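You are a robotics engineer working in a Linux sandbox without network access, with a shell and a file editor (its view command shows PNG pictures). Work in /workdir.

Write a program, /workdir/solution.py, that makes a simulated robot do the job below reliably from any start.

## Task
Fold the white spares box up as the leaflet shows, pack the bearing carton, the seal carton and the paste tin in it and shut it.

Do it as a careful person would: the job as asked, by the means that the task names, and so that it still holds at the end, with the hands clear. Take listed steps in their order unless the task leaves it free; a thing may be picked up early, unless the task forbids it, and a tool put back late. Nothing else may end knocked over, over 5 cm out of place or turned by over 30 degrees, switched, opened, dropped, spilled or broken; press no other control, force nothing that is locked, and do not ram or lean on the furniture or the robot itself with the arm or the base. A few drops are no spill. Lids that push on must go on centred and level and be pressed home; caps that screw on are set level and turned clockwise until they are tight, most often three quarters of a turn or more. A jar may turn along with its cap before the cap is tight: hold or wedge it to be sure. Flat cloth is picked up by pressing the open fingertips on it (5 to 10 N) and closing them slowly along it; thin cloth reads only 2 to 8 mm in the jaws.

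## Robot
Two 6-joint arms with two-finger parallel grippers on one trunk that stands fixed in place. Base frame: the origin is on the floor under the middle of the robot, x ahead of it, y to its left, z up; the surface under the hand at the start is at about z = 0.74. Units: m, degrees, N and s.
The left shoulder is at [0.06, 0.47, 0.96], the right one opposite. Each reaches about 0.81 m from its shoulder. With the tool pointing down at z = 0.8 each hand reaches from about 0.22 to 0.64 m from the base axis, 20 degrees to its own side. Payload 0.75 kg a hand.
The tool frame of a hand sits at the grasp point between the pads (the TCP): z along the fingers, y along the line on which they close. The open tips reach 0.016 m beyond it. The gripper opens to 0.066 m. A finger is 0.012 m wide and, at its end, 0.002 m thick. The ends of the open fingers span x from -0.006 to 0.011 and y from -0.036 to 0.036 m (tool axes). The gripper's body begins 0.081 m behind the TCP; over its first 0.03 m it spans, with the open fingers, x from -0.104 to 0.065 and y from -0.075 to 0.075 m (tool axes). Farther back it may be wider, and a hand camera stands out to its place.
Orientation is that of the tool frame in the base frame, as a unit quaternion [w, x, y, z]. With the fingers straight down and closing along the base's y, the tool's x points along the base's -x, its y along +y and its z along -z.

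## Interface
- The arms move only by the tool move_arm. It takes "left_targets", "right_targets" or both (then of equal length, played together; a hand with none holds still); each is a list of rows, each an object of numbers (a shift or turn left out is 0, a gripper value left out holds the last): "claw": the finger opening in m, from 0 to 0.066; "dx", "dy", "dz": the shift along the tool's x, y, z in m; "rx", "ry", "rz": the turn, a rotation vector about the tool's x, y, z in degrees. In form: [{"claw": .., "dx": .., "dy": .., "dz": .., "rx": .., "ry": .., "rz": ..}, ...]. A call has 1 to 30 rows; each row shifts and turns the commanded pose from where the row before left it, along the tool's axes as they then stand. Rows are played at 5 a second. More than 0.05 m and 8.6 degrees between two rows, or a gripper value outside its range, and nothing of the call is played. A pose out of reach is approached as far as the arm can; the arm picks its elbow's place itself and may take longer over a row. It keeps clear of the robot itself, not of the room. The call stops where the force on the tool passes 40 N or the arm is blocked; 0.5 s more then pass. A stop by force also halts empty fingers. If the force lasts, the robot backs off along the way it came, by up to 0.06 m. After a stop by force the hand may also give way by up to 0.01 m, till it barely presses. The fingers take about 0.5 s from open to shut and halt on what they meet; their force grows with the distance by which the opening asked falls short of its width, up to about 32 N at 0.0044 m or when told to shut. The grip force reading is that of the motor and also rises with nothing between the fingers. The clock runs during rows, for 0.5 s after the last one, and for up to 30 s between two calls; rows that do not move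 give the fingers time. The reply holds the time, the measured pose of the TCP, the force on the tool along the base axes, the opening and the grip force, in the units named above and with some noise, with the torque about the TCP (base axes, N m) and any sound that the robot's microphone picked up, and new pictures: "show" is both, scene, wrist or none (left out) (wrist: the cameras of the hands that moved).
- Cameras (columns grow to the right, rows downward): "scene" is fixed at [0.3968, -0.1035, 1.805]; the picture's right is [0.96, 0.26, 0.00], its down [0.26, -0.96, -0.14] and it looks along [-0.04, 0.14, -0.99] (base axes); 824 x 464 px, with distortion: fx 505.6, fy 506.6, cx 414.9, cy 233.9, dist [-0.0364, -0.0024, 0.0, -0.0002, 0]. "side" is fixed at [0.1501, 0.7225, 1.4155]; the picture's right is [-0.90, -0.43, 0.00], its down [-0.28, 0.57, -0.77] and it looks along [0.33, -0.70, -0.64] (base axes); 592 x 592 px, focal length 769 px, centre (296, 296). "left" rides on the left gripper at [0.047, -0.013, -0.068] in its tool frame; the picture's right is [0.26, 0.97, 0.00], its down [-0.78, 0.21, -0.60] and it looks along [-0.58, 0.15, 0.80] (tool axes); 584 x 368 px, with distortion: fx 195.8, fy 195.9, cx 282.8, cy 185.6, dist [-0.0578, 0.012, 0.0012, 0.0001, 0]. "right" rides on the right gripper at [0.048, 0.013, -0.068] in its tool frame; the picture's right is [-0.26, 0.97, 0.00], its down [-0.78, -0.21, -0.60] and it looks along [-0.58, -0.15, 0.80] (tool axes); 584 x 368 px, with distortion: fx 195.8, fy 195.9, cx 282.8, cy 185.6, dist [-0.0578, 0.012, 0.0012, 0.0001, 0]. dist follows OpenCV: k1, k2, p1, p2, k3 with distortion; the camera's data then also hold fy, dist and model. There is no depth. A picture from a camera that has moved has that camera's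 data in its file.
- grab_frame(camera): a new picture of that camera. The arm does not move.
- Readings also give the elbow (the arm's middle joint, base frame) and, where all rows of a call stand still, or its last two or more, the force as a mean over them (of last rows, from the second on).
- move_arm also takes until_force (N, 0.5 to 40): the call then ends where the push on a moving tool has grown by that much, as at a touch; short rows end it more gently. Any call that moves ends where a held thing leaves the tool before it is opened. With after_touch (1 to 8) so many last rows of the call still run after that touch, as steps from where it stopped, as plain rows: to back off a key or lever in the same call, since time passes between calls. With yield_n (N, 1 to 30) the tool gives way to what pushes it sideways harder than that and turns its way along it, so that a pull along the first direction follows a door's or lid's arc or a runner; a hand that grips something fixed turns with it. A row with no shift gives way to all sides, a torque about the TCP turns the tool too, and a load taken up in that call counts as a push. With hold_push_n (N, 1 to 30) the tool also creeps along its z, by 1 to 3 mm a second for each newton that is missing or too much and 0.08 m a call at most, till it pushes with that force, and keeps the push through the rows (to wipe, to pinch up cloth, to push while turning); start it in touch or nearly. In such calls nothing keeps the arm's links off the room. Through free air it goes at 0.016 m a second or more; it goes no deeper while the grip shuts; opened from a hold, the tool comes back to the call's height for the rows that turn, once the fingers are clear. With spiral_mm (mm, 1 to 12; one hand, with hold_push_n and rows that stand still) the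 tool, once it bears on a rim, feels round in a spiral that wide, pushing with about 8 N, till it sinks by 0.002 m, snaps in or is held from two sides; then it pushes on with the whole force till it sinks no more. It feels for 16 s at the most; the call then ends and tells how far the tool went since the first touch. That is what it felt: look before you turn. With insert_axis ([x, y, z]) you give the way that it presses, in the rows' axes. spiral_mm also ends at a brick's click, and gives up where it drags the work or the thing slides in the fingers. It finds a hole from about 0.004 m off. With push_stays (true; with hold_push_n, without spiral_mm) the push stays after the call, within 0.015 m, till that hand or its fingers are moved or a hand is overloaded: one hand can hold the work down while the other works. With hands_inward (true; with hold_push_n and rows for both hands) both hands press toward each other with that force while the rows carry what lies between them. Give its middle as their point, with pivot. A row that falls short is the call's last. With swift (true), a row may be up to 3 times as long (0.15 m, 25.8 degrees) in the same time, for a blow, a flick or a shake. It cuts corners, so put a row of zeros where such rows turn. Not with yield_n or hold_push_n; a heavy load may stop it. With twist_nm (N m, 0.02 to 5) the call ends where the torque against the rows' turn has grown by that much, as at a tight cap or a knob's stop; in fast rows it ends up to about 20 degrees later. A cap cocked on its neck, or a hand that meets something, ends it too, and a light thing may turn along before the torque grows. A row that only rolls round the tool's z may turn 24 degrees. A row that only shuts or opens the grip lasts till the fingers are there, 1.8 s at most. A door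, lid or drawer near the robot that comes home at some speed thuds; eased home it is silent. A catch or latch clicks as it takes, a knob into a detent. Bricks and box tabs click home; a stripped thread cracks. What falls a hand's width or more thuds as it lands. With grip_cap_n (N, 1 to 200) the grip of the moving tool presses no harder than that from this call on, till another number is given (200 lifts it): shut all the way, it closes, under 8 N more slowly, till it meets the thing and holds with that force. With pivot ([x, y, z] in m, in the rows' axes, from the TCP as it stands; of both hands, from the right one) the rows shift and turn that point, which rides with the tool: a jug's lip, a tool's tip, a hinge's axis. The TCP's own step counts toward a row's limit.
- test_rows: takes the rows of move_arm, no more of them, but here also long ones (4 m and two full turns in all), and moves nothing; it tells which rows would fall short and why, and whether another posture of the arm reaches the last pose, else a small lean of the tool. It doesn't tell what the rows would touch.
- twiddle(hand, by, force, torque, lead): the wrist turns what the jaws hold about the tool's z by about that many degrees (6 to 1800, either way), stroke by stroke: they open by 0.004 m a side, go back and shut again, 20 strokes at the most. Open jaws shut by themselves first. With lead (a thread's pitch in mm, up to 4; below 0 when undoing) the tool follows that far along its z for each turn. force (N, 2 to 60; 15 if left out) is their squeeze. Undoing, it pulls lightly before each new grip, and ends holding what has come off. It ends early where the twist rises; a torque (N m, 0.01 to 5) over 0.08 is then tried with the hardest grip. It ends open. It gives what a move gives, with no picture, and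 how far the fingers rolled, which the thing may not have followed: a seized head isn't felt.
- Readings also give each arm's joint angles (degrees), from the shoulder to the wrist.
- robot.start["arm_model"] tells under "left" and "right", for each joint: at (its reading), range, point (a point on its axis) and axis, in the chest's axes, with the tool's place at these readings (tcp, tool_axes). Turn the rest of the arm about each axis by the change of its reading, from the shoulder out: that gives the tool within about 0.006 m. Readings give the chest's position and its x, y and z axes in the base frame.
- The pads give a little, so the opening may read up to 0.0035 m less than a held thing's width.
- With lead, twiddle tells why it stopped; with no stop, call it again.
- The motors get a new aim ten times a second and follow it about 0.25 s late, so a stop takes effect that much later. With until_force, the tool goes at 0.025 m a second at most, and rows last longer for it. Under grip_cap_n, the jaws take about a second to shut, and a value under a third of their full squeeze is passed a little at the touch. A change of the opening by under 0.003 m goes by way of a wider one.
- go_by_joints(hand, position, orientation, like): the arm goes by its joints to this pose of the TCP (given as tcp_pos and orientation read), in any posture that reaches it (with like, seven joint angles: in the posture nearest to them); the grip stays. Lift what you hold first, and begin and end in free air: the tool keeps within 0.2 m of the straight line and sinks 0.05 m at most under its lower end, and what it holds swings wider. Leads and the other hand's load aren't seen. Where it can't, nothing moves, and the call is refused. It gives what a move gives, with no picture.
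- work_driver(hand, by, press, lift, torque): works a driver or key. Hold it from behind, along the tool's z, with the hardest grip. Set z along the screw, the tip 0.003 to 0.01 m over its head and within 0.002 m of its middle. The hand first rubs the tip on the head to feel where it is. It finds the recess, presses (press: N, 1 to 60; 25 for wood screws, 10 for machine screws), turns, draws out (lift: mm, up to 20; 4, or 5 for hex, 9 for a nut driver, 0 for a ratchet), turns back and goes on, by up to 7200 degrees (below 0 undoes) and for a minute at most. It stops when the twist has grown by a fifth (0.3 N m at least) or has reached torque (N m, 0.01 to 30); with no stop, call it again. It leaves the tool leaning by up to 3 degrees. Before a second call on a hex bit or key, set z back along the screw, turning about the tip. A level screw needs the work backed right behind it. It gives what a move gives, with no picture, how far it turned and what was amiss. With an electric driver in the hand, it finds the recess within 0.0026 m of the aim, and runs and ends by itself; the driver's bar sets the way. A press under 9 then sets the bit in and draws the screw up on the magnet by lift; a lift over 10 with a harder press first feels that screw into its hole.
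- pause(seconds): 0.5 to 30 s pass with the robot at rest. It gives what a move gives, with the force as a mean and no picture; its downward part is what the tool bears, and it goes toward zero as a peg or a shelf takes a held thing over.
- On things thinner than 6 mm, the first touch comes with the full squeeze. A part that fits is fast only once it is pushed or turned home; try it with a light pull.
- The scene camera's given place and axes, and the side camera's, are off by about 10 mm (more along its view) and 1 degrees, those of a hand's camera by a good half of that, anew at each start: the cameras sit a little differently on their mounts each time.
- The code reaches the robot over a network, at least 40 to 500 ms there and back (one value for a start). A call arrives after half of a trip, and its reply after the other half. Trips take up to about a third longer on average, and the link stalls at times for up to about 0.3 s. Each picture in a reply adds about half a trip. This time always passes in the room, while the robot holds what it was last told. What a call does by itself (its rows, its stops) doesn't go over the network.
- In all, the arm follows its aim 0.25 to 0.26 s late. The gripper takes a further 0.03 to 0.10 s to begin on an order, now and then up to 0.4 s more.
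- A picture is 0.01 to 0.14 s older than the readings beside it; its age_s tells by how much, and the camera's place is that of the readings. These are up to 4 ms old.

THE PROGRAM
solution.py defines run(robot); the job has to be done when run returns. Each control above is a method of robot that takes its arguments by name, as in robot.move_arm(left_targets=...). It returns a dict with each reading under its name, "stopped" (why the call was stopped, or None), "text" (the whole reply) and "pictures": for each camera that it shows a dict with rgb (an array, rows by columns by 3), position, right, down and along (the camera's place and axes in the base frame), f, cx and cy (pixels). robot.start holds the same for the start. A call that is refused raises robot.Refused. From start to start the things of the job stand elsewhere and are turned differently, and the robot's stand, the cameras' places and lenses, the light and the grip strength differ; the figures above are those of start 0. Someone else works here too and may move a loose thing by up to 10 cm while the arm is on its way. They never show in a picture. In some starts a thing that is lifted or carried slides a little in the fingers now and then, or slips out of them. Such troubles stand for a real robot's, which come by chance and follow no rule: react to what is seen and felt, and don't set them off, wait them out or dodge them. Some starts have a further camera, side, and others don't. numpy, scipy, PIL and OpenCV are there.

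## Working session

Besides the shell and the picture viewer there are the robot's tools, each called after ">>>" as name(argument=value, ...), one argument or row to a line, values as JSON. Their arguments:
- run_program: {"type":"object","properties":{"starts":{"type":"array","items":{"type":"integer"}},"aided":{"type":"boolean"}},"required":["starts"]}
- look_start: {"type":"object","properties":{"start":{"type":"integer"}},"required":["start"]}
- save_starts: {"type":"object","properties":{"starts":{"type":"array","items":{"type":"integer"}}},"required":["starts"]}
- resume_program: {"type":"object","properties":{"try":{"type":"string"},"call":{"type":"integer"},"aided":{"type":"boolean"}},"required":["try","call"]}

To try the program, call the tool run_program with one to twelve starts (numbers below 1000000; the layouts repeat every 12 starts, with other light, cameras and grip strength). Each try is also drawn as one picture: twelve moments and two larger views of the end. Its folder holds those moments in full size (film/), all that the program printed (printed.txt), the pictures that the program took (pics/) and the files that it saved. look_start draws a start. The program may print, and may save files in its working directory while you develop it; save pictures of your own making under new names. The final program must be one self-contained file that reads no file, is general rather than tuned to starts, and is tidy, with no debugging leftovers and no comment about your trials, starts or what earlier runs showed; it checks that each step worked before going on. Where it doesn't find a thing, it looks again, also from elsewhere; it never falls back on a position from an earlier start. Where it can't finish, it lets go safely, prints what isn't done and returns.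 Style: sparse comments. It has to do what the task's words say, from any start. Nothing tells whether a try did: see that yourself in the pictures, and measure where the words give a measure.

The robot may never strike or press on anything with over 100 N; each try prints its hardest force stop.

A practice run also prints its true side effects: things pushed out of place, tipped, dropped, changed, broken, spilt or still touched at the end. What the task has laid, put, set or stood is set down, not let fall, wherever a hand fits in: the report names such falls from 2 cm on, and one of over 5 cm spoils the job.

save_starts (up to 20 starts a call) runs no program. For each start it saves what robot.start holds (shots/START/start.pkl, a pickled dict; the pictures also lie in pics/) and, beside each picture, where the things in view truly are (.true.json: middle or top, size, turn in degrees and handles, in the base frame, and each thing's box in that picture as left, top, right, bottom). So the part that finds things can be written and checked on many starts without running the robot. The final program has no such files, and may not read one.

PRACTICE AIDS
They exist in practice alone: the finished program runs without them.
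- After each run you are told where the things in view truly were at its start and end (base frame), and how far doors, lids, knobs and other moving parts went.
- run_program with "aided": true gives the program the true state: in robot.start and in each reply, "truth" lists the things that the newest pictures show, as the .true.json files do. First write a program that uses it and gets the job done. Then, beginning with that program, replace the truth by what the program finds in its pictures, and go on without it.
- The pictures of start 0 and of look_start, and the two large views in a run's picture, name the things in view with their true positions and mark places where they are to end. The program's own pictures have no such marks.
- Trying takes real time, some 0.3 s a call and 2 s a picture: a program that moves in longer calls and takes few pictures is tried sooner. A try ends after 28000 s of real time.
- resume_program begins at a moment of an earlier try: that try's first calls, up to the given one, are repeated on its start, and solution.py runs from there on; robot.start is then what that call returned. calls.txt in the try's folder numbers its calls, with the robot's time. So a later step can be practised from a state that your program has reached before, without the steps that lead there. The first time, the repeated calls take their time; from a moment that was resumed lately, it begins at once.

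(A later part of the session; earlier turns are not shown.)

```bash
cd /workdir && wc -l src/*.py dev/*.py && cat solution.py
```

```text
   86 src/a_geom.py
  160 src/b_arm.py
   96 src/bb_box.py
  168 src/c_see.py
   90 src/d_move.py
  125 src/e_plan.py
  261 src/f_fold.py
   80 src/g_lid.py
   58 src/j_job.py
   71 dev/cal.py
   28 dev/cal2.py
   24 dev/cal3.py
   43 dev/dry.py
    7 dev/ed.py
   23 dev/feas.py
   13 dev/ff.py
   40 dev/fing.py
   22 dev/fr.py
   18 dev/fr2.py
   13 dev/gv.py
   78 dev/h.py
    7 dev/jt.py
    8 dev/k.py
   35 dev/kin.py
   16 dev/mont.py
   22 dev/rect.py
    6 dev/t1.py
    9 dev/tipv.py
   15 dev/top.py
   11 dev/u.py
  124 dev/x.py
   52 dev/y.py
 1809 total
import sys; sys.path.insert(0,'/workdir/dev')
from h import *
def run(robot):
    j=restore(robot,'034_start4/flaps')
    for n in ('back ear+','back ear-'): j.fold_ear(n);j.look('side');j.locate()
    save(j,'flaps')
    j.lift_lid();j.locate();assert j.rest('lid')>12;j.raise_back();j.look('side');j.locate()
    save(j,'raised')
    assert j.rest('back')>25
    j.shut()
    save(j,'shut')
```

```bash
cd /workdir && cat src/a_geom.py src/b_arm.py src/bb_box.py src/c_see.py
```

```text
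import re
from itertools import product
from typing import NamedTuple

import cv2
import numpy as np
from scipy.ndimage import map_coordinates
from scipy.optimize import least_squares
from scipy.spatial.distance import cdist
from scipy.spatial.transform import Rotation

inv, norm = np.linalg.inv, np.linalg.norm
MM = 1e-3
TABLE = 0.74
CARD = 0.0028


class Failed(Exception):
    pass


class Stopped(Failed):
    pass


# ---------------------------------------------------------------- geometry

def rot(axis, a):
    c, s = np.cos(a), np.sin(a)
    if axis == 'z':
        return np.array([[c, -s, 0], [s, c, 0], [0, 0, 1.]])
    if axis == 'y':
        return np.array([[c, 0, s], [0, 1., 0], [-s, 0, c]])
    return np.array([[1., 0, 0], [0, c, -s], [0, s, c]])


def turn(v):
    return cv2.Rodrigues(np.array(v, float))[0]


def turn_of(R):
    return Rotation.from_matrix(R).as_rotvec()


def pose(R=np.eye(3), p=(0, 0, 0)):
    T = np.eye(4)
    T[:3, :3], T[:3, 3] = R, p
    return T


def nudge(x):
    return pose(turn(x[:3]), x[3:6])


def carry(T, points):
    return np.asarray(points) @ T[:3, :3].T + T[:3, 3]


def unit(v):
    return np.asarray(v, float) / norm(v, axis=-1, keepdims=True)


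def wrap(a):
    return (a + np.pi) % (2 * np.pi) - np.pi


def blend(A, B, s):
    R = A[:3, :3] @ turn(s * turn_of(A[:3, :3].T @ B[:3, :3]))
    return pose(R, A[:3, 3] + s * (B[:3, 3] - A[:3, 3]))


def aim(azimuth, lean, roll):
    azimuth, lean, roll = np.radians([azimuth, lean, roll])
    return rot('z', azimuth) @ rot('y', np.pi - lean) @ rot('z', roll)


def axes(z, y):
    z = unit(z)
    x = unit(np.cross(y, z))
    return np.c_[x, np.cross(z, x), z]


def on_table(place):
    return pose(rot('z', place[2]), [place[0], place[1], TABLE])


# ---------------------------------------------------------------- arms

SIDE = {'left': 1, 'right': -1}
UPPER, CRANK, FORE, HAND = np.hypot(.3, .05955), np.arctan2(.05955, .3), .3, .19974
LOW = np.radians([-172, -100, 24, -172, -102, -172])
HIGH = np.radians([172, 69, 175, 172, 123, 172])
STIFFNESS = np.array([145, 265, 227, 70, 50, 10])
TIP = pose(p=[.0025, 0, .0155])
WIDE = 0.066


def shoulder(hand):
    return np.array([.06, .47 * SIDE[hand], .96])


def forward(hand, q):
    A = rot('z', q[0])
    B = A @ rot('y', q[1] + q[2])
    R = B @ rot('z', q[3]) @ rot('y', q[4]) @ rot('z', q[5])
    upper = (A @ rot('y', q[1] + CRANK))[:, 2]
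    return pose(R, shoulder(hand) + UPPER * upper + FORE * B[:, 2] + HAND * R[:, 2])


def inverse(hand, T):
    """Joint angles for one pose or a stack of poses."""
    x, y, z = np.moveaxis(T[..., :3, 3] - HAND * T[..., :3, 2] - shoulder(hand), -1, 0)
    bend = np.arccos(np.clip((x * x + y * y + z * z - UPPER ** 2 - FORE ** 2) / (2 * UPPER * FORE), -1, 1))
    q1, q3 = np.arctan2(y, x), bend + CRANK
    q2 = np.arctan2(np.hypot(x, y), z) - CRANK - np.arctan2(FORE * np.sin(bend), UPPER + FORE * np.cos(bend))
    c1, s1, c, s = (np.asarray(v)[..., None] for v in (np.cos(q1), np.sin(q1), np.cos(q2 + q3), np.sin(q2 + q3)))
    out, across = c1 * T[..., 0, :3] + s1 * T[..., 1, :3], c1 * T[..., 1, :3] - s1 * T[..., 0, :3]
    under, ahead = c * out - s * T[..., 2, :3], s * out + c * T[..., 2, :3]
    return np.stack([q1, q2, q3, np.arctan2(across[..., 2], under[..., 2]), np.arccos(np.clip(ahead[..., 2], -1, 1)),
                     np.arctan2(ahead[..., 1], -ahead[..., 0])], -1)


def drag(q):
    """Middle and half width of the band by which each joint trails its command."""
    rising = .85 + 1.24 * np.sin(q[1] + CRANK) + .88 * np.sin(q[1] + q[2])
    plus = np.array([-.14, .22, .03, -.17, -.2, -.13])
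    minus = np.array([.15, rising, .87, .17, .25, .17])
    return np.radians(plus + minus) / 2, np.radians(minus - plus) / 2


class Step(NamedTuple):
    """A pose of the fingertips, the opening asked for, and a force to exert at a spot of the hand."""
    pose: np.ndarray
    claw: float
    push: np.ndarray = np.zeros(3)
    spot: np.ndarray = np.zeros(3)

    def shifted(self, by):
        return self._replace(pose=pose(p=by) @ self.pose)

    def raised(self, by):
        return self.shifted([0, 0, by])

    def pressing(self, force):
        return self._replace(push=np.array([0, 0, -force]))

    def opened(self, claw):
        return self._replace(claw=claw)

    def toward(self, other, s):
        return Step(blend(self.pose, other.pose, s), other.claw, self.push + s * (other.push - self.push), other.spot)


class Arm:
    """One arm. Its poses are true poses of the point between the fingertips' ends."""

    def __init__(self, hand):
        self.hand = hand
        self.errors = np.zeros(21)
        self.mount = None
        self.command = None
        self.way = np.zeros(6)
        self.trim = np.zeros(6)
        self.step = Step(np.eye(4), WIDE)
        self.claw = WIDE

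    def read(self, reply):
        w, x, y, z = reply[self.hand + '_orientation']
        q = np.radians(np.delete(reply[self.hand + '_joint angles'], 2))
        q[[0, 3, 5]] *= -SIDE[self.hand]
        miss = reply[self.hand + '_tcp_pos'] - forward(self.hand, q)[:3, 3]
        J = self.jacobian(q)
        self.q = q + J.T @ np.linalg.solve(J @ J.T + .003 * np.eye(3), miss)
        self.opening = reply[self.hand + '_opening']
        self.force = np.array(reply[self.hand + '_contact_force'])

    def jacobian(self, q, point=(0, 0, 0)):
        at = carry(forward(self.hand, q), point)
        return np.array([carry(forward(self.hand, q + d), point) - at for d in 1e-5 * np.eye(6)]).T / 1e-5

    def effort(self, q, step):
        """By how much the joints must be commanded beyond q to push as the step asks."""
        if not step.push.any():
            return np.zeros(6)
        return step.push @ self.jacobian(q, carry(TIP, step.spot)) / STIFFNESS

    def base(self, errors=None):
        foot = shoulder(self.hand)
        return pose(p=foot) @ nudge((self.errors if errors is None else errors)[6:12]) @ pose(p=-foot)

    def true(self, q, errors=None):
        e = self.errors if errors is None else errors
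        q = q + e[:6]
        q[2] += .011 * np.sin(q[1] + q[2])
        return self.base(e) @ forward(self.hand, q) @ TIP @ pose(p=e[12:15])

    def eye(self, errors=None):
        return self.mount @ nudge((self.errors if errors is None else errors)[15:])

    @property
    def tip(self):
        return self.true(self.q)

    def joints(self, T):
        read = T @ inv(TIP)
        for _ in range(3):
            q = inverse(self.hand, read) - self.errors[:6]
            read = T @ inv(self.true(q)) @ read
        return q

    def reaches(self, T):
        q = self.joints(T)
        return bool(np.all(q > LOW) and np.all(q < HIGH))

    def commands(self, steps):
        """Commanded poses that take the joints through the steps in spite of their friction."""
        at, out = self.joints(self.step.pose) if self.step.push.any() else self.q, []
        for step in steps:
            q = self.joints(step.pose)
            change, effort = q - at, self.effort(q, step)
            way = np.sign(effort) if norm(step.push) > norm(self.step.push) + 4 else self.way
            moves = (np.abs(change) > np.radians(.4 if effort.any() else .12)) | (change * way > 0)
            way = np.where(moves, np.sign(change), way)
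            self.trim = self.trim * (way == self.way) * np.exp(-np.abs(change) / .2)
            self.way, self.step, at = way, step, np.where(moves, q, at)
            middle, half = drag(q)
            if way[1] < 0 and step.push[2] < -.9 * norm(step.push):
                half[1] *= -.4
            out.append(forward(self.hand, q - middle + half * way + self.trim + effort))
        return out

    def row_to(self, T, claw):
        D = inv(self.command) @ T
        values = np.r_[D[:3, 3], np.degrees(turn_of(D[:3, :3]))]
        row = dict(zip(('dx', 'dy', 'dz', 'rx', 'ry', 'rz'), map(float, values)))
        self.command, claw = T, float(np.clip(claw, 0, WIDE))
        if abs(claw - self.claw) > .003:
            row['claw'] = self.claw = claw
        return row


def steps_between(A, B, shift, degrees):
    angle = np.degrees(norm(turn_of(A[:3, :3].T @ B[:3, :3])))
    return max(1, int(np.ceil(max(norm(B[:3, 3] - A[:3, 3]) / shift, angle / degrees) - 1e-6)))


# ---------------------------------------------------------------- the box

# Box frame: origin under the middle of the floor, y toward the front wall, z up; figures in mm.
# Each panel: its parent, the middle of its crease, the way it points when flat, and its outline.
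def mirrored(half):
    return half + [(-x, y) for x, y in half[::-1]]


def panel_table():
    panels = {
        'floor': (None, (0, 0), (0, 1), mirrored([(86.5, -81.5), (86.5, 81.5)])),
        'front': ('floor', (0, 81.5), (0, 1), mirrored([(86.5, 81.5), (86.5, 132.5)])),
        'top': ('front', (0, 132.5), (0, 1), mirrored([(83.3, 132.5), (83.3, 139)])),
        'inner': ('top', (0, 139), (0, 1), mirrored([(83.3, 139), (80.5, 187.3), (64, 187.3), (62, 190.3),
                                                     (32, 190.3), (30, 187.3)])),
        'back': ('floor', (0, -81.5), (0, -1), mirrored([(86.5, -133), (86.5, -81.5)])),
        'lid': ('back', (0, -133), (0, -1), mirrored([(82.7, -285.5), (82.7, -133)])),
        'tuck': ('lid', (0, -285.5), (0, -1), mirrored([(65.4, -328), (77.2, -285.5)]))}
    for m, s in ((1, '+'), (-1, '-')):
        for name, parent, (x, y), (u, v), outline in (
                ('side', 'floor', (86.5, 0), (1, 0), [(86.5, -78.5), (137, -78.5), (137, 78.5), (86.5, 78.5)]),
                ('front ear', 'side' + s, (112, 78.5), (0, 1),
                 [(89.2, 78.5), (135, 78.5), (135, 117), (125, 137), (89.2, 137)]),
                ('back ear', 'side' + s, (112, -78.5), (0, -1),
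                 [(89.2, -137), (125, -137), (135, -117), (135, -78.5), (89.2, -78.5)]),
                ('wing', 'lid', (82.7, -208), (1, 0), [(82.7, -278.5), (124.6, -262.2), (124.6, -185.5), (116.8, -170),
                                                       (106.2, -153.6), (94.7, -142.5), (82.7, -138.2)])):
            panels[name + s] = (parent, (m * x, y), (m * u, v), [(m * a, b) for a, b in outline[::m]])
    return panels


PANELS = panel_table()
UP = np.array([0, 0, 1.])


def family(name):
    return [name] + [n for child, (parent, *_) in PANELS.items() if parent == name for n in family(child)]


def crease(name):
    """Frame of a crease in the flat blank: x into the panel, y along the crease, z up."""
    _, (x, y), (u, v), _ = PANELS[name]
    return pose(rot('z', np.arctan2(v, u)), [x * MM, y * MM, CARD / 2])


def folded(place, angles):
    """For each panel, the motion that takes it from the flat blank to where it is."""
    frames = {None: on_table(place)}
    for name, (parent, *_) in PANELS.items():
        H = crease(name)
        frames[name] = frames[parent] @ H @ pose(rot('y', -np.radians(angles.get(name, 0)))) @ inv(H)
    return frames


def slabs(place, angles, but=()):
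    frames, out = folded(place, angles), []
    for name, (*_, outline) in PANELS.items():
        if name not in but:
            low, high = np.r_[np.min(outline, 0) * MM, 0], np.r_[np.max(outline, 0) * MM, CARD]
            out.append((frames[name] @ pose(p=(low + high) / 2), (high - low) / 2))
    return out


# ---------------------------------------------------------------- room for the hands

FINGER_BALLS = np.array([(0, 2, -5, 3), (0, 6, -16, 6), (0, 7, -30, 10), (-9, 11, -47, 11), (9, 11, -47, 11),
                         (-16, 13, -67, 13), (16, 13, -67, 13), (0, 14, -85, 16)]) * MM
BODY_BALLS = np.array([(x, y, -107, 13) for x in (-18, 13) for y in (-64, -32, 0, 32, 64)] + [
    (50, -13, -97, 18), (50, 13, -97, 18), (-88, 0, -143, 33), (-55, 0, -135, 24),
    (0, 0, -145, 44), (0, 0, -180, 40), (0, 0, -215, 40)]) * MM
FINGERS = 2 * len(FINGER_BALLS)
RADII = np.r_[FINGER_BALLS[:, 3], FINGER_BALLS[:, 3], BODY_BALLS[:, 3], [.04] * 6]


def balls(arm, poses, claws):
    """Joint angles, and spheres that fill fingers, hand and forearm, for a stack of tip poses."""
    q = inverse(arm.hand, inv(arm.base()) @ poses @ inv(TIP))
    finger = FINGER_BALLS[:, :3] + np.asarray(claws)[..., None, None] * [0, .5, 0]
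    body = np.broadcast_to(BODY_BALLS[:, :3], finger.shape[:-2] + (len(BODY_BALLS), 3))
    local = np.concatenate([finger, finger * [1, -1, 1], body], -2)
    centres = local @ np.swapaxes(poses[..., :3, :3], -1, -2) + poses[..., None, :3, 3]
    a, b = q[..., 0], q[..., 1] + CRANK
    elbow = shoulder(arm.hand) + UPPER * np.stack([np.cos(a) * np.sin(b), np.sin(a) * np.sin(b), np.cos(b)], -1)
    wrist, elbow = centres[..., -1:, :], carry(arm.base(), elbow)[..., None, :]
    forearm = wrist + np.linspace(.15, 1, 6)[:, None] * (elbow - wrist)
    return q - arm.errors[:6], np.concatenate([centres, forearm], -2)


def distance(points, blocks):
    best = np.full(points.shape[:-1], np.inf)
    for T, half in blocks:
        beyond = np.abs((points - T[:3, 3]) @ T[:3, :3]) - half
        best = np.minimum(best, norm(np.maximum(beyond, 0), axis=-1) + np.minimum(beyond.max(-1), 0))
    return best


# ---------------------------------------------------------------- pictures

class Picture:
    def __init__(self, data):
        self.rgb = np.asarray(data['rgb'])
        u, _, v = np.linalg.svd(np.array([data['right'], data['down'], data['along']], float).T)
        self.given = self.pose = pose(u @ v, data['position'])
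        self.focal = np.array([data['f'], data.get('fy', data['f'])])
        self.centre = np.array([data['cx'], data['cy']])
        self.dist = np.array(data.get('dist', np.zeros(5)), float)
        self.soft = cv2.GaussianBlur(self.rgb.astype(np.float32), (0, 0), .7)
        value = self.soft.max(2)
        dark = (value < .33 * np.percentile(value, 95)).astype(np.uint8)
        self.dark = cv2.dilate(cv2.morphologyEx(dark, cv2.MORPH_OPEN, np.ones((7, 7))), np.ones((9, 9)))

    def project(self, points, camera=None):
        T = self.pose if camera is None else camera
        c = (points - T[:3, 3]) @ T[:3, :3]
        depth = np.maximum(c[..., 2], np.hypot(c[..., 0], c[..., 1]) / 3 + 1e-6)
        x, y = c[..., 0] / depth, c[..., 1] / depth
        k1, k2, p1, p2, k3 = self.dist
        r = np.minimum(x * x + y * y, 4)
        g = 1 + r * (k1 + r * (k2 + r * k3))
        bent = [x * g + 2 * p1 * x * y + p2 * (r + 2 * x * x), y * g + p1 * (r + 2 * y * y) + 2 * p2 * x * y]
        return np.stack(bent, -1) * self.focal + self.centre

    def shows(self, uv, margin=4):
        return np.all((uv > margin) & (uv < np.array(self.rgb.shape[1::-1]) - 1 - margin), -1)

    def edges(self, points, along, reach, camera=None, of_fingers=False):
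        """Seeks, across model edges, the step from light on the right hand to dark on the left."""
        uv = self.project(points, camera)
        t = unit(self.project(points + 1e-5 * along, camera) - uv + 1e-12)
        index = np.flatnonzero(self.shows(uv))
        uv, n = uv[index], np.c_[t[index, 1], -t[index, 0]]
        s = np.arange(-reach - 1, reach + 1.01, .5)
        line = (uv[:, None] + s[:, None] * n[:, None]).T[::-1]
        v = map_coordinates(self.soft[..., 2], line, order=1, mode='nearest').T
        fall = v[:, :-2] - v[:, 2:]
        if not of_fingers:
            fall *= map_coordinates(self.dark, line, order=0, cval=1).T[:, 1:-1] == 0
        s, rows = s[1:-1], np.arange(len(index))
        k = np.argmax(fall * np.exp(-.5 * (s / reach) ** 2), 1).clip(1, len(s) - 2)
        before, peak, after = fall[rows, k - 1], fall[rows, k], fall[rows, k + 1]
        shift = s[k] + .5 * np.clip(.5 * (before - after) / np.minimum(before - 2 * peak + after, -1e-6), -1, 1)
        good = (peak > 8) & (before > 0) & (after > 0)
        return index[good], (uv + shift[:, None] * n)[good], n[good]

    def from_above(self, xs, ys, z):
        X, Y = np.meshgrid(xs, ys)
        uv = self.project(np.stack([X, Y, np.full_like(X, z)], -1)).astype(np.float32)
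        return cv2.remap(self.soft, uv[..., 0], uv[..., 1], cv2.INTER_LINEAR)


# The box frame: origin under the middle of the floor, y toward the front wall, z up; figures in mm.
OUTLINE = [(0, 187.3), (30, 187.3), (32, 190.3), (62, 190.3), (64, 187.3), (80.5, 187.3), (83.3, 139),
           (83.3, 132.5), (86.5, 132.5), (86.5, 78.5), (89.2, 78.5), (89.2, 137), (125, 137), (135, 117),
           (135, 78.5), (137, 78.5), (137, -78.5), (135, -78.5), (135, -117), (125, -137), (89.2, -137),
           (89.2, -78.5), (86.5, -78.5), (86.5, -133), (82.7, -133), (82.7, -138.2), (94.7, -142.5),
           (106.2, -153.6), (116.8, -170), (124.6, -185.5), (124.6, -262.2), (82.7, -278.5), (82.7, -285.5),
           (77.2, -285.5), (65.4, -328), (0, -328)]
SLOT = [(29, 72.2), (65, 72.2), (65, 76.4), (29, 76.4)]
FINGER_EDGES = [((9.9, 13.1, -25), (5, 2.2, 0)), ((5, 0, 0), (-4.7, 0, 0)), ((-4.7, 0, 0), (-21.2, 4.6, -45))]


def blank_edges():
    points, along = [], []
    for line in (OUTLINE, SLOT):
        for a, b in zip(np.array(line[:-1], float), np.array(line[1:], float)):
            length = norm(b - a)
            if length > 5.5:
                for s in np.linspace(2, length - 2, max(2, int(length / 4))) / length:
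                    for m in (1, -1):
                        points.append(np.r_[(a + s * (b - a)) * [m, 1] * MM, CARD])
                        along.append(np.r_[(b - a) / length * [1, m], 0])
    return np.array(points), np.array(along)


def finger_edges(opening):
    points, along = [], []
    for m in (1, -1):
        for a, b in np.array(FINGER_EDGES) * MM:
            for s in np.linspace(.15, .85, 8):
                points.append((a + s * (b - a) + [0, opening / 2, 0]) * [1, m, 1])
                along.append(unit(b - a) * [m, 1, m])
    return np.array(points), np.array(along)


EDGE_POINTS, EDGE_ALONG = blank_edges()


def fit_camera(picture, points, along, camera, reaches, slack=(.1, .02), of_fingers=False):
    """Moves a camera till the model's edges lie on the picture's. Gives it and the matches that fit."""
    x, slack = np.zeros(6), np.repeat(slack, 3)
    for reach in reaches:
        index, uv, n = picture.edges(points, along, reach, camera @ nudge(x), of_fingers)

        def misfit(x):
            across = ((picture.project(points[index], camera @ nudge(x)) - uv) * n).sum(1)
            return np.r_[across, x / slack * reach / 2]

        x = least_squares(misfit, x, loss='cauchy', f_scale=reach / 5, x_scale=slack, max_nfev=15).x
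    good = np.abs(misfit(x)[:-6]) < 1
    return camera @ nudge(x), (points[index[good]], uv[good], n[good])


def find_blank(picture):
    """Place (x, y, yaw) of the flat blank, sought over the whole table, and how well it matches."""
    cell = .004
    xs, ys = np.arange(-.2, 1.1, cell), np.arange(-.95, .8, cell)
    view = picture.from_above(xs, ys, TABLE)
    pale = np.log(view[..., 2] + 20)
    lit = cv2.erode((view.max(2) > .4 * np.percentile(view.max(2), 97)).astype(np.uint8), np.ones((5, 5)))

    def slopes(image):
        image = cv2.GaussianBlur(image, (0, 0), 1.2)
        return np.dstack([cv2.Sobel(image, cv2.CV_32F, 1, 0), cv2.Sobel(image, cv2.CV_32F, 0, 1)])

    seen = slopes(pale) * lit[..., None]
    seen /= norm(seen, axis=2, keepdims=True) + .25
    half = np.array(OUTLINE) + [0, 70]
    shape = np.r_[half, half[::-1] * [-1, 1]] * MM / cell
    best = (-1, None)
    for yaw in np.radians(np.arange(-180, 180, 2.5)):
        R = rot('z', yaw)[:2, :2]
        drawn = cv2.fillPoly(np.zeros((145, 145), np.uint8), [np.int32((shape @ R.T + 72) * 16)], 1, shift=4)
        pattern = slopes(drawn.astype(np.float32))
        match = cv2.matchTemplate(seen, pattern, cv2.TM_CCORR) / norm(pattern, axis=2).sum()
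        _, score, _, (i, j) = cv2.minMaxLoc(match)
        if score > best[0]:
            best = (score, np.r_[[xs[i + 72], ys[j + 72]] + R @ [0, .07], yaw])
    return best[1], best[0]


def fit_blank(picture, place, reaches=(6, 4, 2, 2)):
    for reach in reaches:
        B = on_table(place)
        index, uv, n = picture.edges(carry(B, EDGE_POINTS), EDGE_ALONG @ B[:3, :3].T, reach)
        if len(index) < 20:
            return place, 0

        def misfit(x):
            return ((picture.project(carry(on_table(x), EDGE_POINTS[index])) - uv) * n).sum(1)

        place = least_squares(misfit, place, loss='cauchy', f_scale=reach / 4, x_scale=[.1, .1, 1]).x
    return place, (np.abs(misfit(place)) < 1).sum() / len(EDGE_POINTS)


def fit_arm(arm, views, finger_views):
    """Joint zeros, base, tip and camera mount that explain all that the hand's camera saw."""
    spread = np.r_[np.radians([.7, .7, .7, 2, 2, 3, .5, .5, .7]), .015, .015, .006, [.001] * 3,
                   np.radians([.5] * 3), [.004] * 3]

    def misfit(x):
        errors = x * spread
        eye, parts = arm.eye(errors), [x * .6]
        for picture, q, (points, uv, n) in views:
            across = ((picture.project(points, arm.true(q, errors) @ eye) - uv) * n).sum(1) - .2
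            parts.append(across * np.sqrt(12 / len(points)))
        for picture, (points, uv, n) in finger_views:
            parts.append(((picture.project(points, eye) - uv) * n).sum(1) / np.sqrt(len(finger_views)))
        return np.concatenate(parts)

    fit = least_squares(misfit, arm.errors / spread, loss='soft_l1', max_nfev=20)
    arm.errors = fit.x * spread
    return np.sqrt(2 * fit.cost / (12 * len(views) + 48))
```

```bash
cd /workdir && cat src/d_move.py src/e_plan.py
```

```text
# ---------------------------------------------------------------- moving

class Body:
    def __init__(self, robot):
        self.robot = robot
        self.left, self.right = self.arms = Arm('left'), Arm('right')
        self.heard, self.carrying = '', False
        self.note(robot.start)

    def note(self, reply):
        self.reply = reply
        for arm in self.arms:
            arm.read(reply)
        return reply

    def jump(self, arm, q):
        """Goes by joints; afterwards the commanded pose is known exactly."""
        T = forward(arm.hand, q - drag(q)[0])
        x, y, z, w = Rotation.from_matrix(T[:3, :3]).as_quat()
        like = np.degrees(q)
        like[[0, 3, 5]] *= -SIDE[arm.hand]
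        self.note(self.robot.go_by_joints(hand=arm.hand, position=T[:3, 3].tolist(),
                                          orientation=[float(v) for v in (w, x, y, z)],
                                          like=np.insert(like, 2, 0).tolist()))
        arm.command, arm.step = T, Step(arm.true(q), arm.claw)
        arm.way, arm.trim = np.zeros(6), np.zeros(6)

    def play(self, paths, **options):
        """paths: for each arm that moves, equally many steps."""
        poses = {arm: [arm.command] + arm.commands(steps) for arm, steps in paths.items()}
        aims = []
        for k in range(len(next(iter(paths.values())))):
            n = max(steps_between(p[k], p[k + 1], .04, 7.5) for p in poses.values())
            aims += [{arm: (blend(p[k], p[k + 1], i / n), paths[arm][k].claw) for arm, p in poses.items()}
                     for i in range(1, n + 1)]
        while aims:
            targets = {arm.hand + '_targets': [arm.row_to(*a[arm]) for a in aims[:30]] for arm in paths}
            stopped = self.note(self.robot.move_arm(**targets, **options))['stopped']
            if not stopped:
                aims = aims[30:]
                continue
            for arm in paths:
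                arm.command = forward(arm.hand, arm.q)
            if 'left the tool' not in stopped or self.carrying:
                for arm in paths:
                    arm.step, arm.way, arm.trim = Step(arm.tip, arm.claw), np.zeros(6), np.zeros(6)
                raise Stopped('an arm was ' + stopped)
            aims = aims[int(re.search(r'row (\d+)', stopped)[1]) - 1:]
            aims[:0] = [{arm: (blend(arm.command, T, s), claw) for arm, (T, claw) in aims[0].items()} for s in (.33, .67)]
            for arm in paths:
                arm.claw = -1

    def move(self, arm, stations, pace=.015, degrees=6, **options):
        """Straight lines through the stations."""
        steps = []
        for a, b in zip([arm.step] + stations, stations):
            n = steps_between(a.pose, b.pose, pace, degrees)
            steps += [a.toward(b, (k + 1) / n) for k in range(n)]
        self.play({arm: steps}, **options)

    def glide(self, arm, stations, pace=.004, **options):
        """As move, but the fingers open or shut evenly on the way."""
        steps = []
        for a, b in zip([arm.step] + stations, stations):
            n = max(steps_between(a.pose, b.pose, pace, 3), int(abs(b.claw - a.claw) / .0031))
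            steps += [a.toward(b, s).opened(a.claw + s * (b.claw - a.claw)) for s in np.arange(1, n + 1) / n]
        self.play({arm: steps}, **options)

    def swing(self, arm, q, claw):
        start = arm.joints(arm.step.pose)
        n = int(np.max(np.abs(q - start) / np.radians([4, 4, 5, 7, 7, 7]))) + 1
        self.play({arm: [Step(arm.true(start + (q - start) * (k + 1) / n), claw) for k in range(n)]})

    def settle(self, arm, within=.001, tries=3):
        q = arm.joints(arm.step.pose)
        for _ in range(tries):
            if norm((arm.tip - arm.step.pose)[:3, 3]) < within:
                break
            short = q - arm.q
            arm.trim = arm.trim + short * (short * arm.way > 0)
            self.play({arm: [arm.step]})

    def grip(self, arm, claw, **options):
        arm.claw, arm.step = claw, arm.step.opened(claw)
        self.note(self.robot.move_arm(**{arm.hand + '_targets': [{'claw': float(claw)}]}, **options))

    def look(self, camera):
        return Picture(self.robot.grab_frame(camera=camera)['pictures'][camera])


# ---------------------------------------------------------------- choosing ways

class Plan(NamedTuple):
    cost: float
    steps: list
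    detail: tuple = ()
    arm: Arm = None
    balls: np.ndarray = None


def parked(hand):
    return np.radians([-5 * SIDE[hand], -15, 112, 0, 83, 0])


def corner(R, claw, finger, point):
    """The step that brings the lowest corner of a fingertip (-1, 1, or 0 for the lower one) to a point."""
    corners = np.array([(x, m * claw / 2, 0) for x in (-.005, .005) for m in ((finger,) if finger else (1, -1))]) @ R.T
    weights = np.exp((corners[:, 2].min() - corners[:, 2]) / .0005)
    low = np.r_[weights @ corners[:, :2] / weights.sum(), corners[:, 2].min()]
    return Step(pose(R, point - low), claw, spot=low @ R)


def apart(way, stands):
    """For each stand of one arm's spheres, the gap to the other arm's spheres all along its way."""
    way, points = way.reshape(-1, len(RADII), 3), stands.reshape(-1, 3)
    gaps = np.min([(cdist(points, spheres) - RADII).min(1) for spheres in way], 0)
    return (gaps.reshape(stands.shape[:-1]) - RADII).min(-1)


class Planner(Body):
    def other(self, arm):
        return self.left if arm is self.right else self.right

    def card(self, but=(), **angles):
        return slabs(self.place, {**self.angles, **angles}, but)

    def room(self):
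        return [(pose(p=[-.12, 0, .735]), np.array([.3, .7, .1]))] + self.furniture

    def rank(self, arm, plans, card, card_for_fingers=()):
        """Those of the plans that the arm can follow without hitting anything, the best first."""
        q, centres = balls(arm, np.array([[s.pose for s in p.steps] for p in plans]),
                           np.array([[s.claw for s in p.steps] for p in plans]))
        slack = np.degrees(np.minimum(q - LOW, HIGH - q).min((1, 2)))
        bend = np.degrees(q[..., 4].min(1))
        leap = np.degrees(np.abs(np.diff(q, axis=1)).max((1, 2), initial=0))
        index = np.flatnonzero((slack > 0) & (bend > 14) & (leap < 70))
        centres = centres[index]
        hand, fingers = centres[..., FINGERS:, :], centres[..., :FINGERS, :]
        gap = np.min([(distance(centres, self.room()) - RADII).min((1, 2)) - .008,
                      (hand[..., 2] - RADII[FINGERS:]).min((1, 2)) - TABLE - .004,
                      (distance(hand, card) - RADII[FINGERS:]).min((1, 2)),
                      (distance(fingers, card_for_fingers) - RADII[:FINGERS]).min((1, 2))], 0)
        cost = (np.array([plans[i].cost for i in index]) + 2 * np.maximum(0, 10 - slack[index])
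                + np.maximum(0, 30 - bend[index]) + 1500 * np.maximum(0, .012 - gap))
        return [plans[index[k]]._replace(cost=cost[k], arm=arm, balls=centres[k]) for k in np.argsort(cost) if gap[k] > 0]

    def holds(self, arm, spots):
        """Ways to press shut fingers on one of the spots (x, y, cost) of the box frame."""
        plans = []
        for x, y, cost in spots:
            point = carry(on_table(self.place), [x * MM, y * MM, CARD])
            out = point - shoulder(arm.hand)
            azimuth = np.degrees(np.arctan2(out[1], out[0]))
            for lean, skew, roll in product((8, 22, 35, 46), range(-90, 91, 30), range(-135, 136, 45)):
                step = corner(aim(azimuth + skew, lean, roll), 0., 0, point)
                plans.append(Plan(cost + .3 * lean + .02 * abs(roll), [step], (x, y, lean, skew, roll)))
        return plans

    def choose(self, what, plans, card, spots=(), swept=()):
        """The best plan for either arm; with spots, also a hold for the other hand that is out of its way."""
        found = []
        for arm in self.arms:
            ranked = self.rank(arm, plans, card)
            if not spots:
                found += [(plan.cost, plan, None) for plan in ranked[:1]]
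            elif ranked:
                walls = [s for s in self.card() + list(swept) if s[0][2, 3] > TABLE + CARD]
                holds = self.rank(self.other(arm), self.holds(self.other(arm), spots), walls, walls)
                for plan in ranked[:4] if holds else ():
                    gaps = apart(plan.balls, np.array([hold.balls for hold in holds]))
                    found += [(plan.cost + hold.cost + 1000 * max(0, .035 - gap), plan, hold)
                              for hold, gap in zip(holds, gaps) if gap > .015]
        if not found:
            raise Failed(f'no arm can get at the {what}')
        return min(found, key=lambda f: f[0])[1:]

    def travel(self, arm, step):
        """Up, across by the joints and down to the step, as low as leaves room."""
        blocks, other = self.room() + self.card(), self.other(arm)
        standing = balls(other, other.tip, other.opening)[1]
        best = None
        for height in TABLE + np.array([.085, .12, .16, .2, .25]):
            a, b = (s.raised(max(0, height - s.pose[2, 3])) for s in (arm.step.pressing(0), step))
            if best and not (arm.reaches(a.pose) and arm.reaches(b.pose)):
                break
            way = np.array([arm.true(q) for q in np.linspace(arm.joints(a.pose), arm.joints(b.pose), 25)])
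            centres = balls(arm, way, np.full(len(way), WIDE))[1]
            gap = min((distance(centres, blocks) - RADII).min(), apart(centres, standing),
                      (centres[..., 2] - RADII).min() - TABLE - .025)
            if best is None or gap > best[0] + .002:
                best = gap, a, b
            if gap > .025:
                break
        _, a, b = best
        if a.pose[2, 3] > arm.step.pose[2, 3] + .003:
            self.move(arm, [a])
        self.swing(arm, arm.joints(b.pose), step.claw)
        if b.pose[2, 3] > step.pose[2, 3]:
            self.move(arm, [step], pace=.012)

    def park(self, arm):
        self.travel(arm, Step(arm.true(parked(arm.hand)), WIDE))
        self.jump(arm, parked(arm.hand))

    def press(self, hold, force):
        step = hold.steps[0]
        self.travel(hold.arm, step.raised(.012))
        self.move(hold.arm, [step.raised(-.001), step.raised(-.001).pressing(force)], pace=.005)

    def release(self, arm):
        step = arm.step.pressing(0)
        self.move(arm, [step, step.raised(.004), step.raised(.03)])
```

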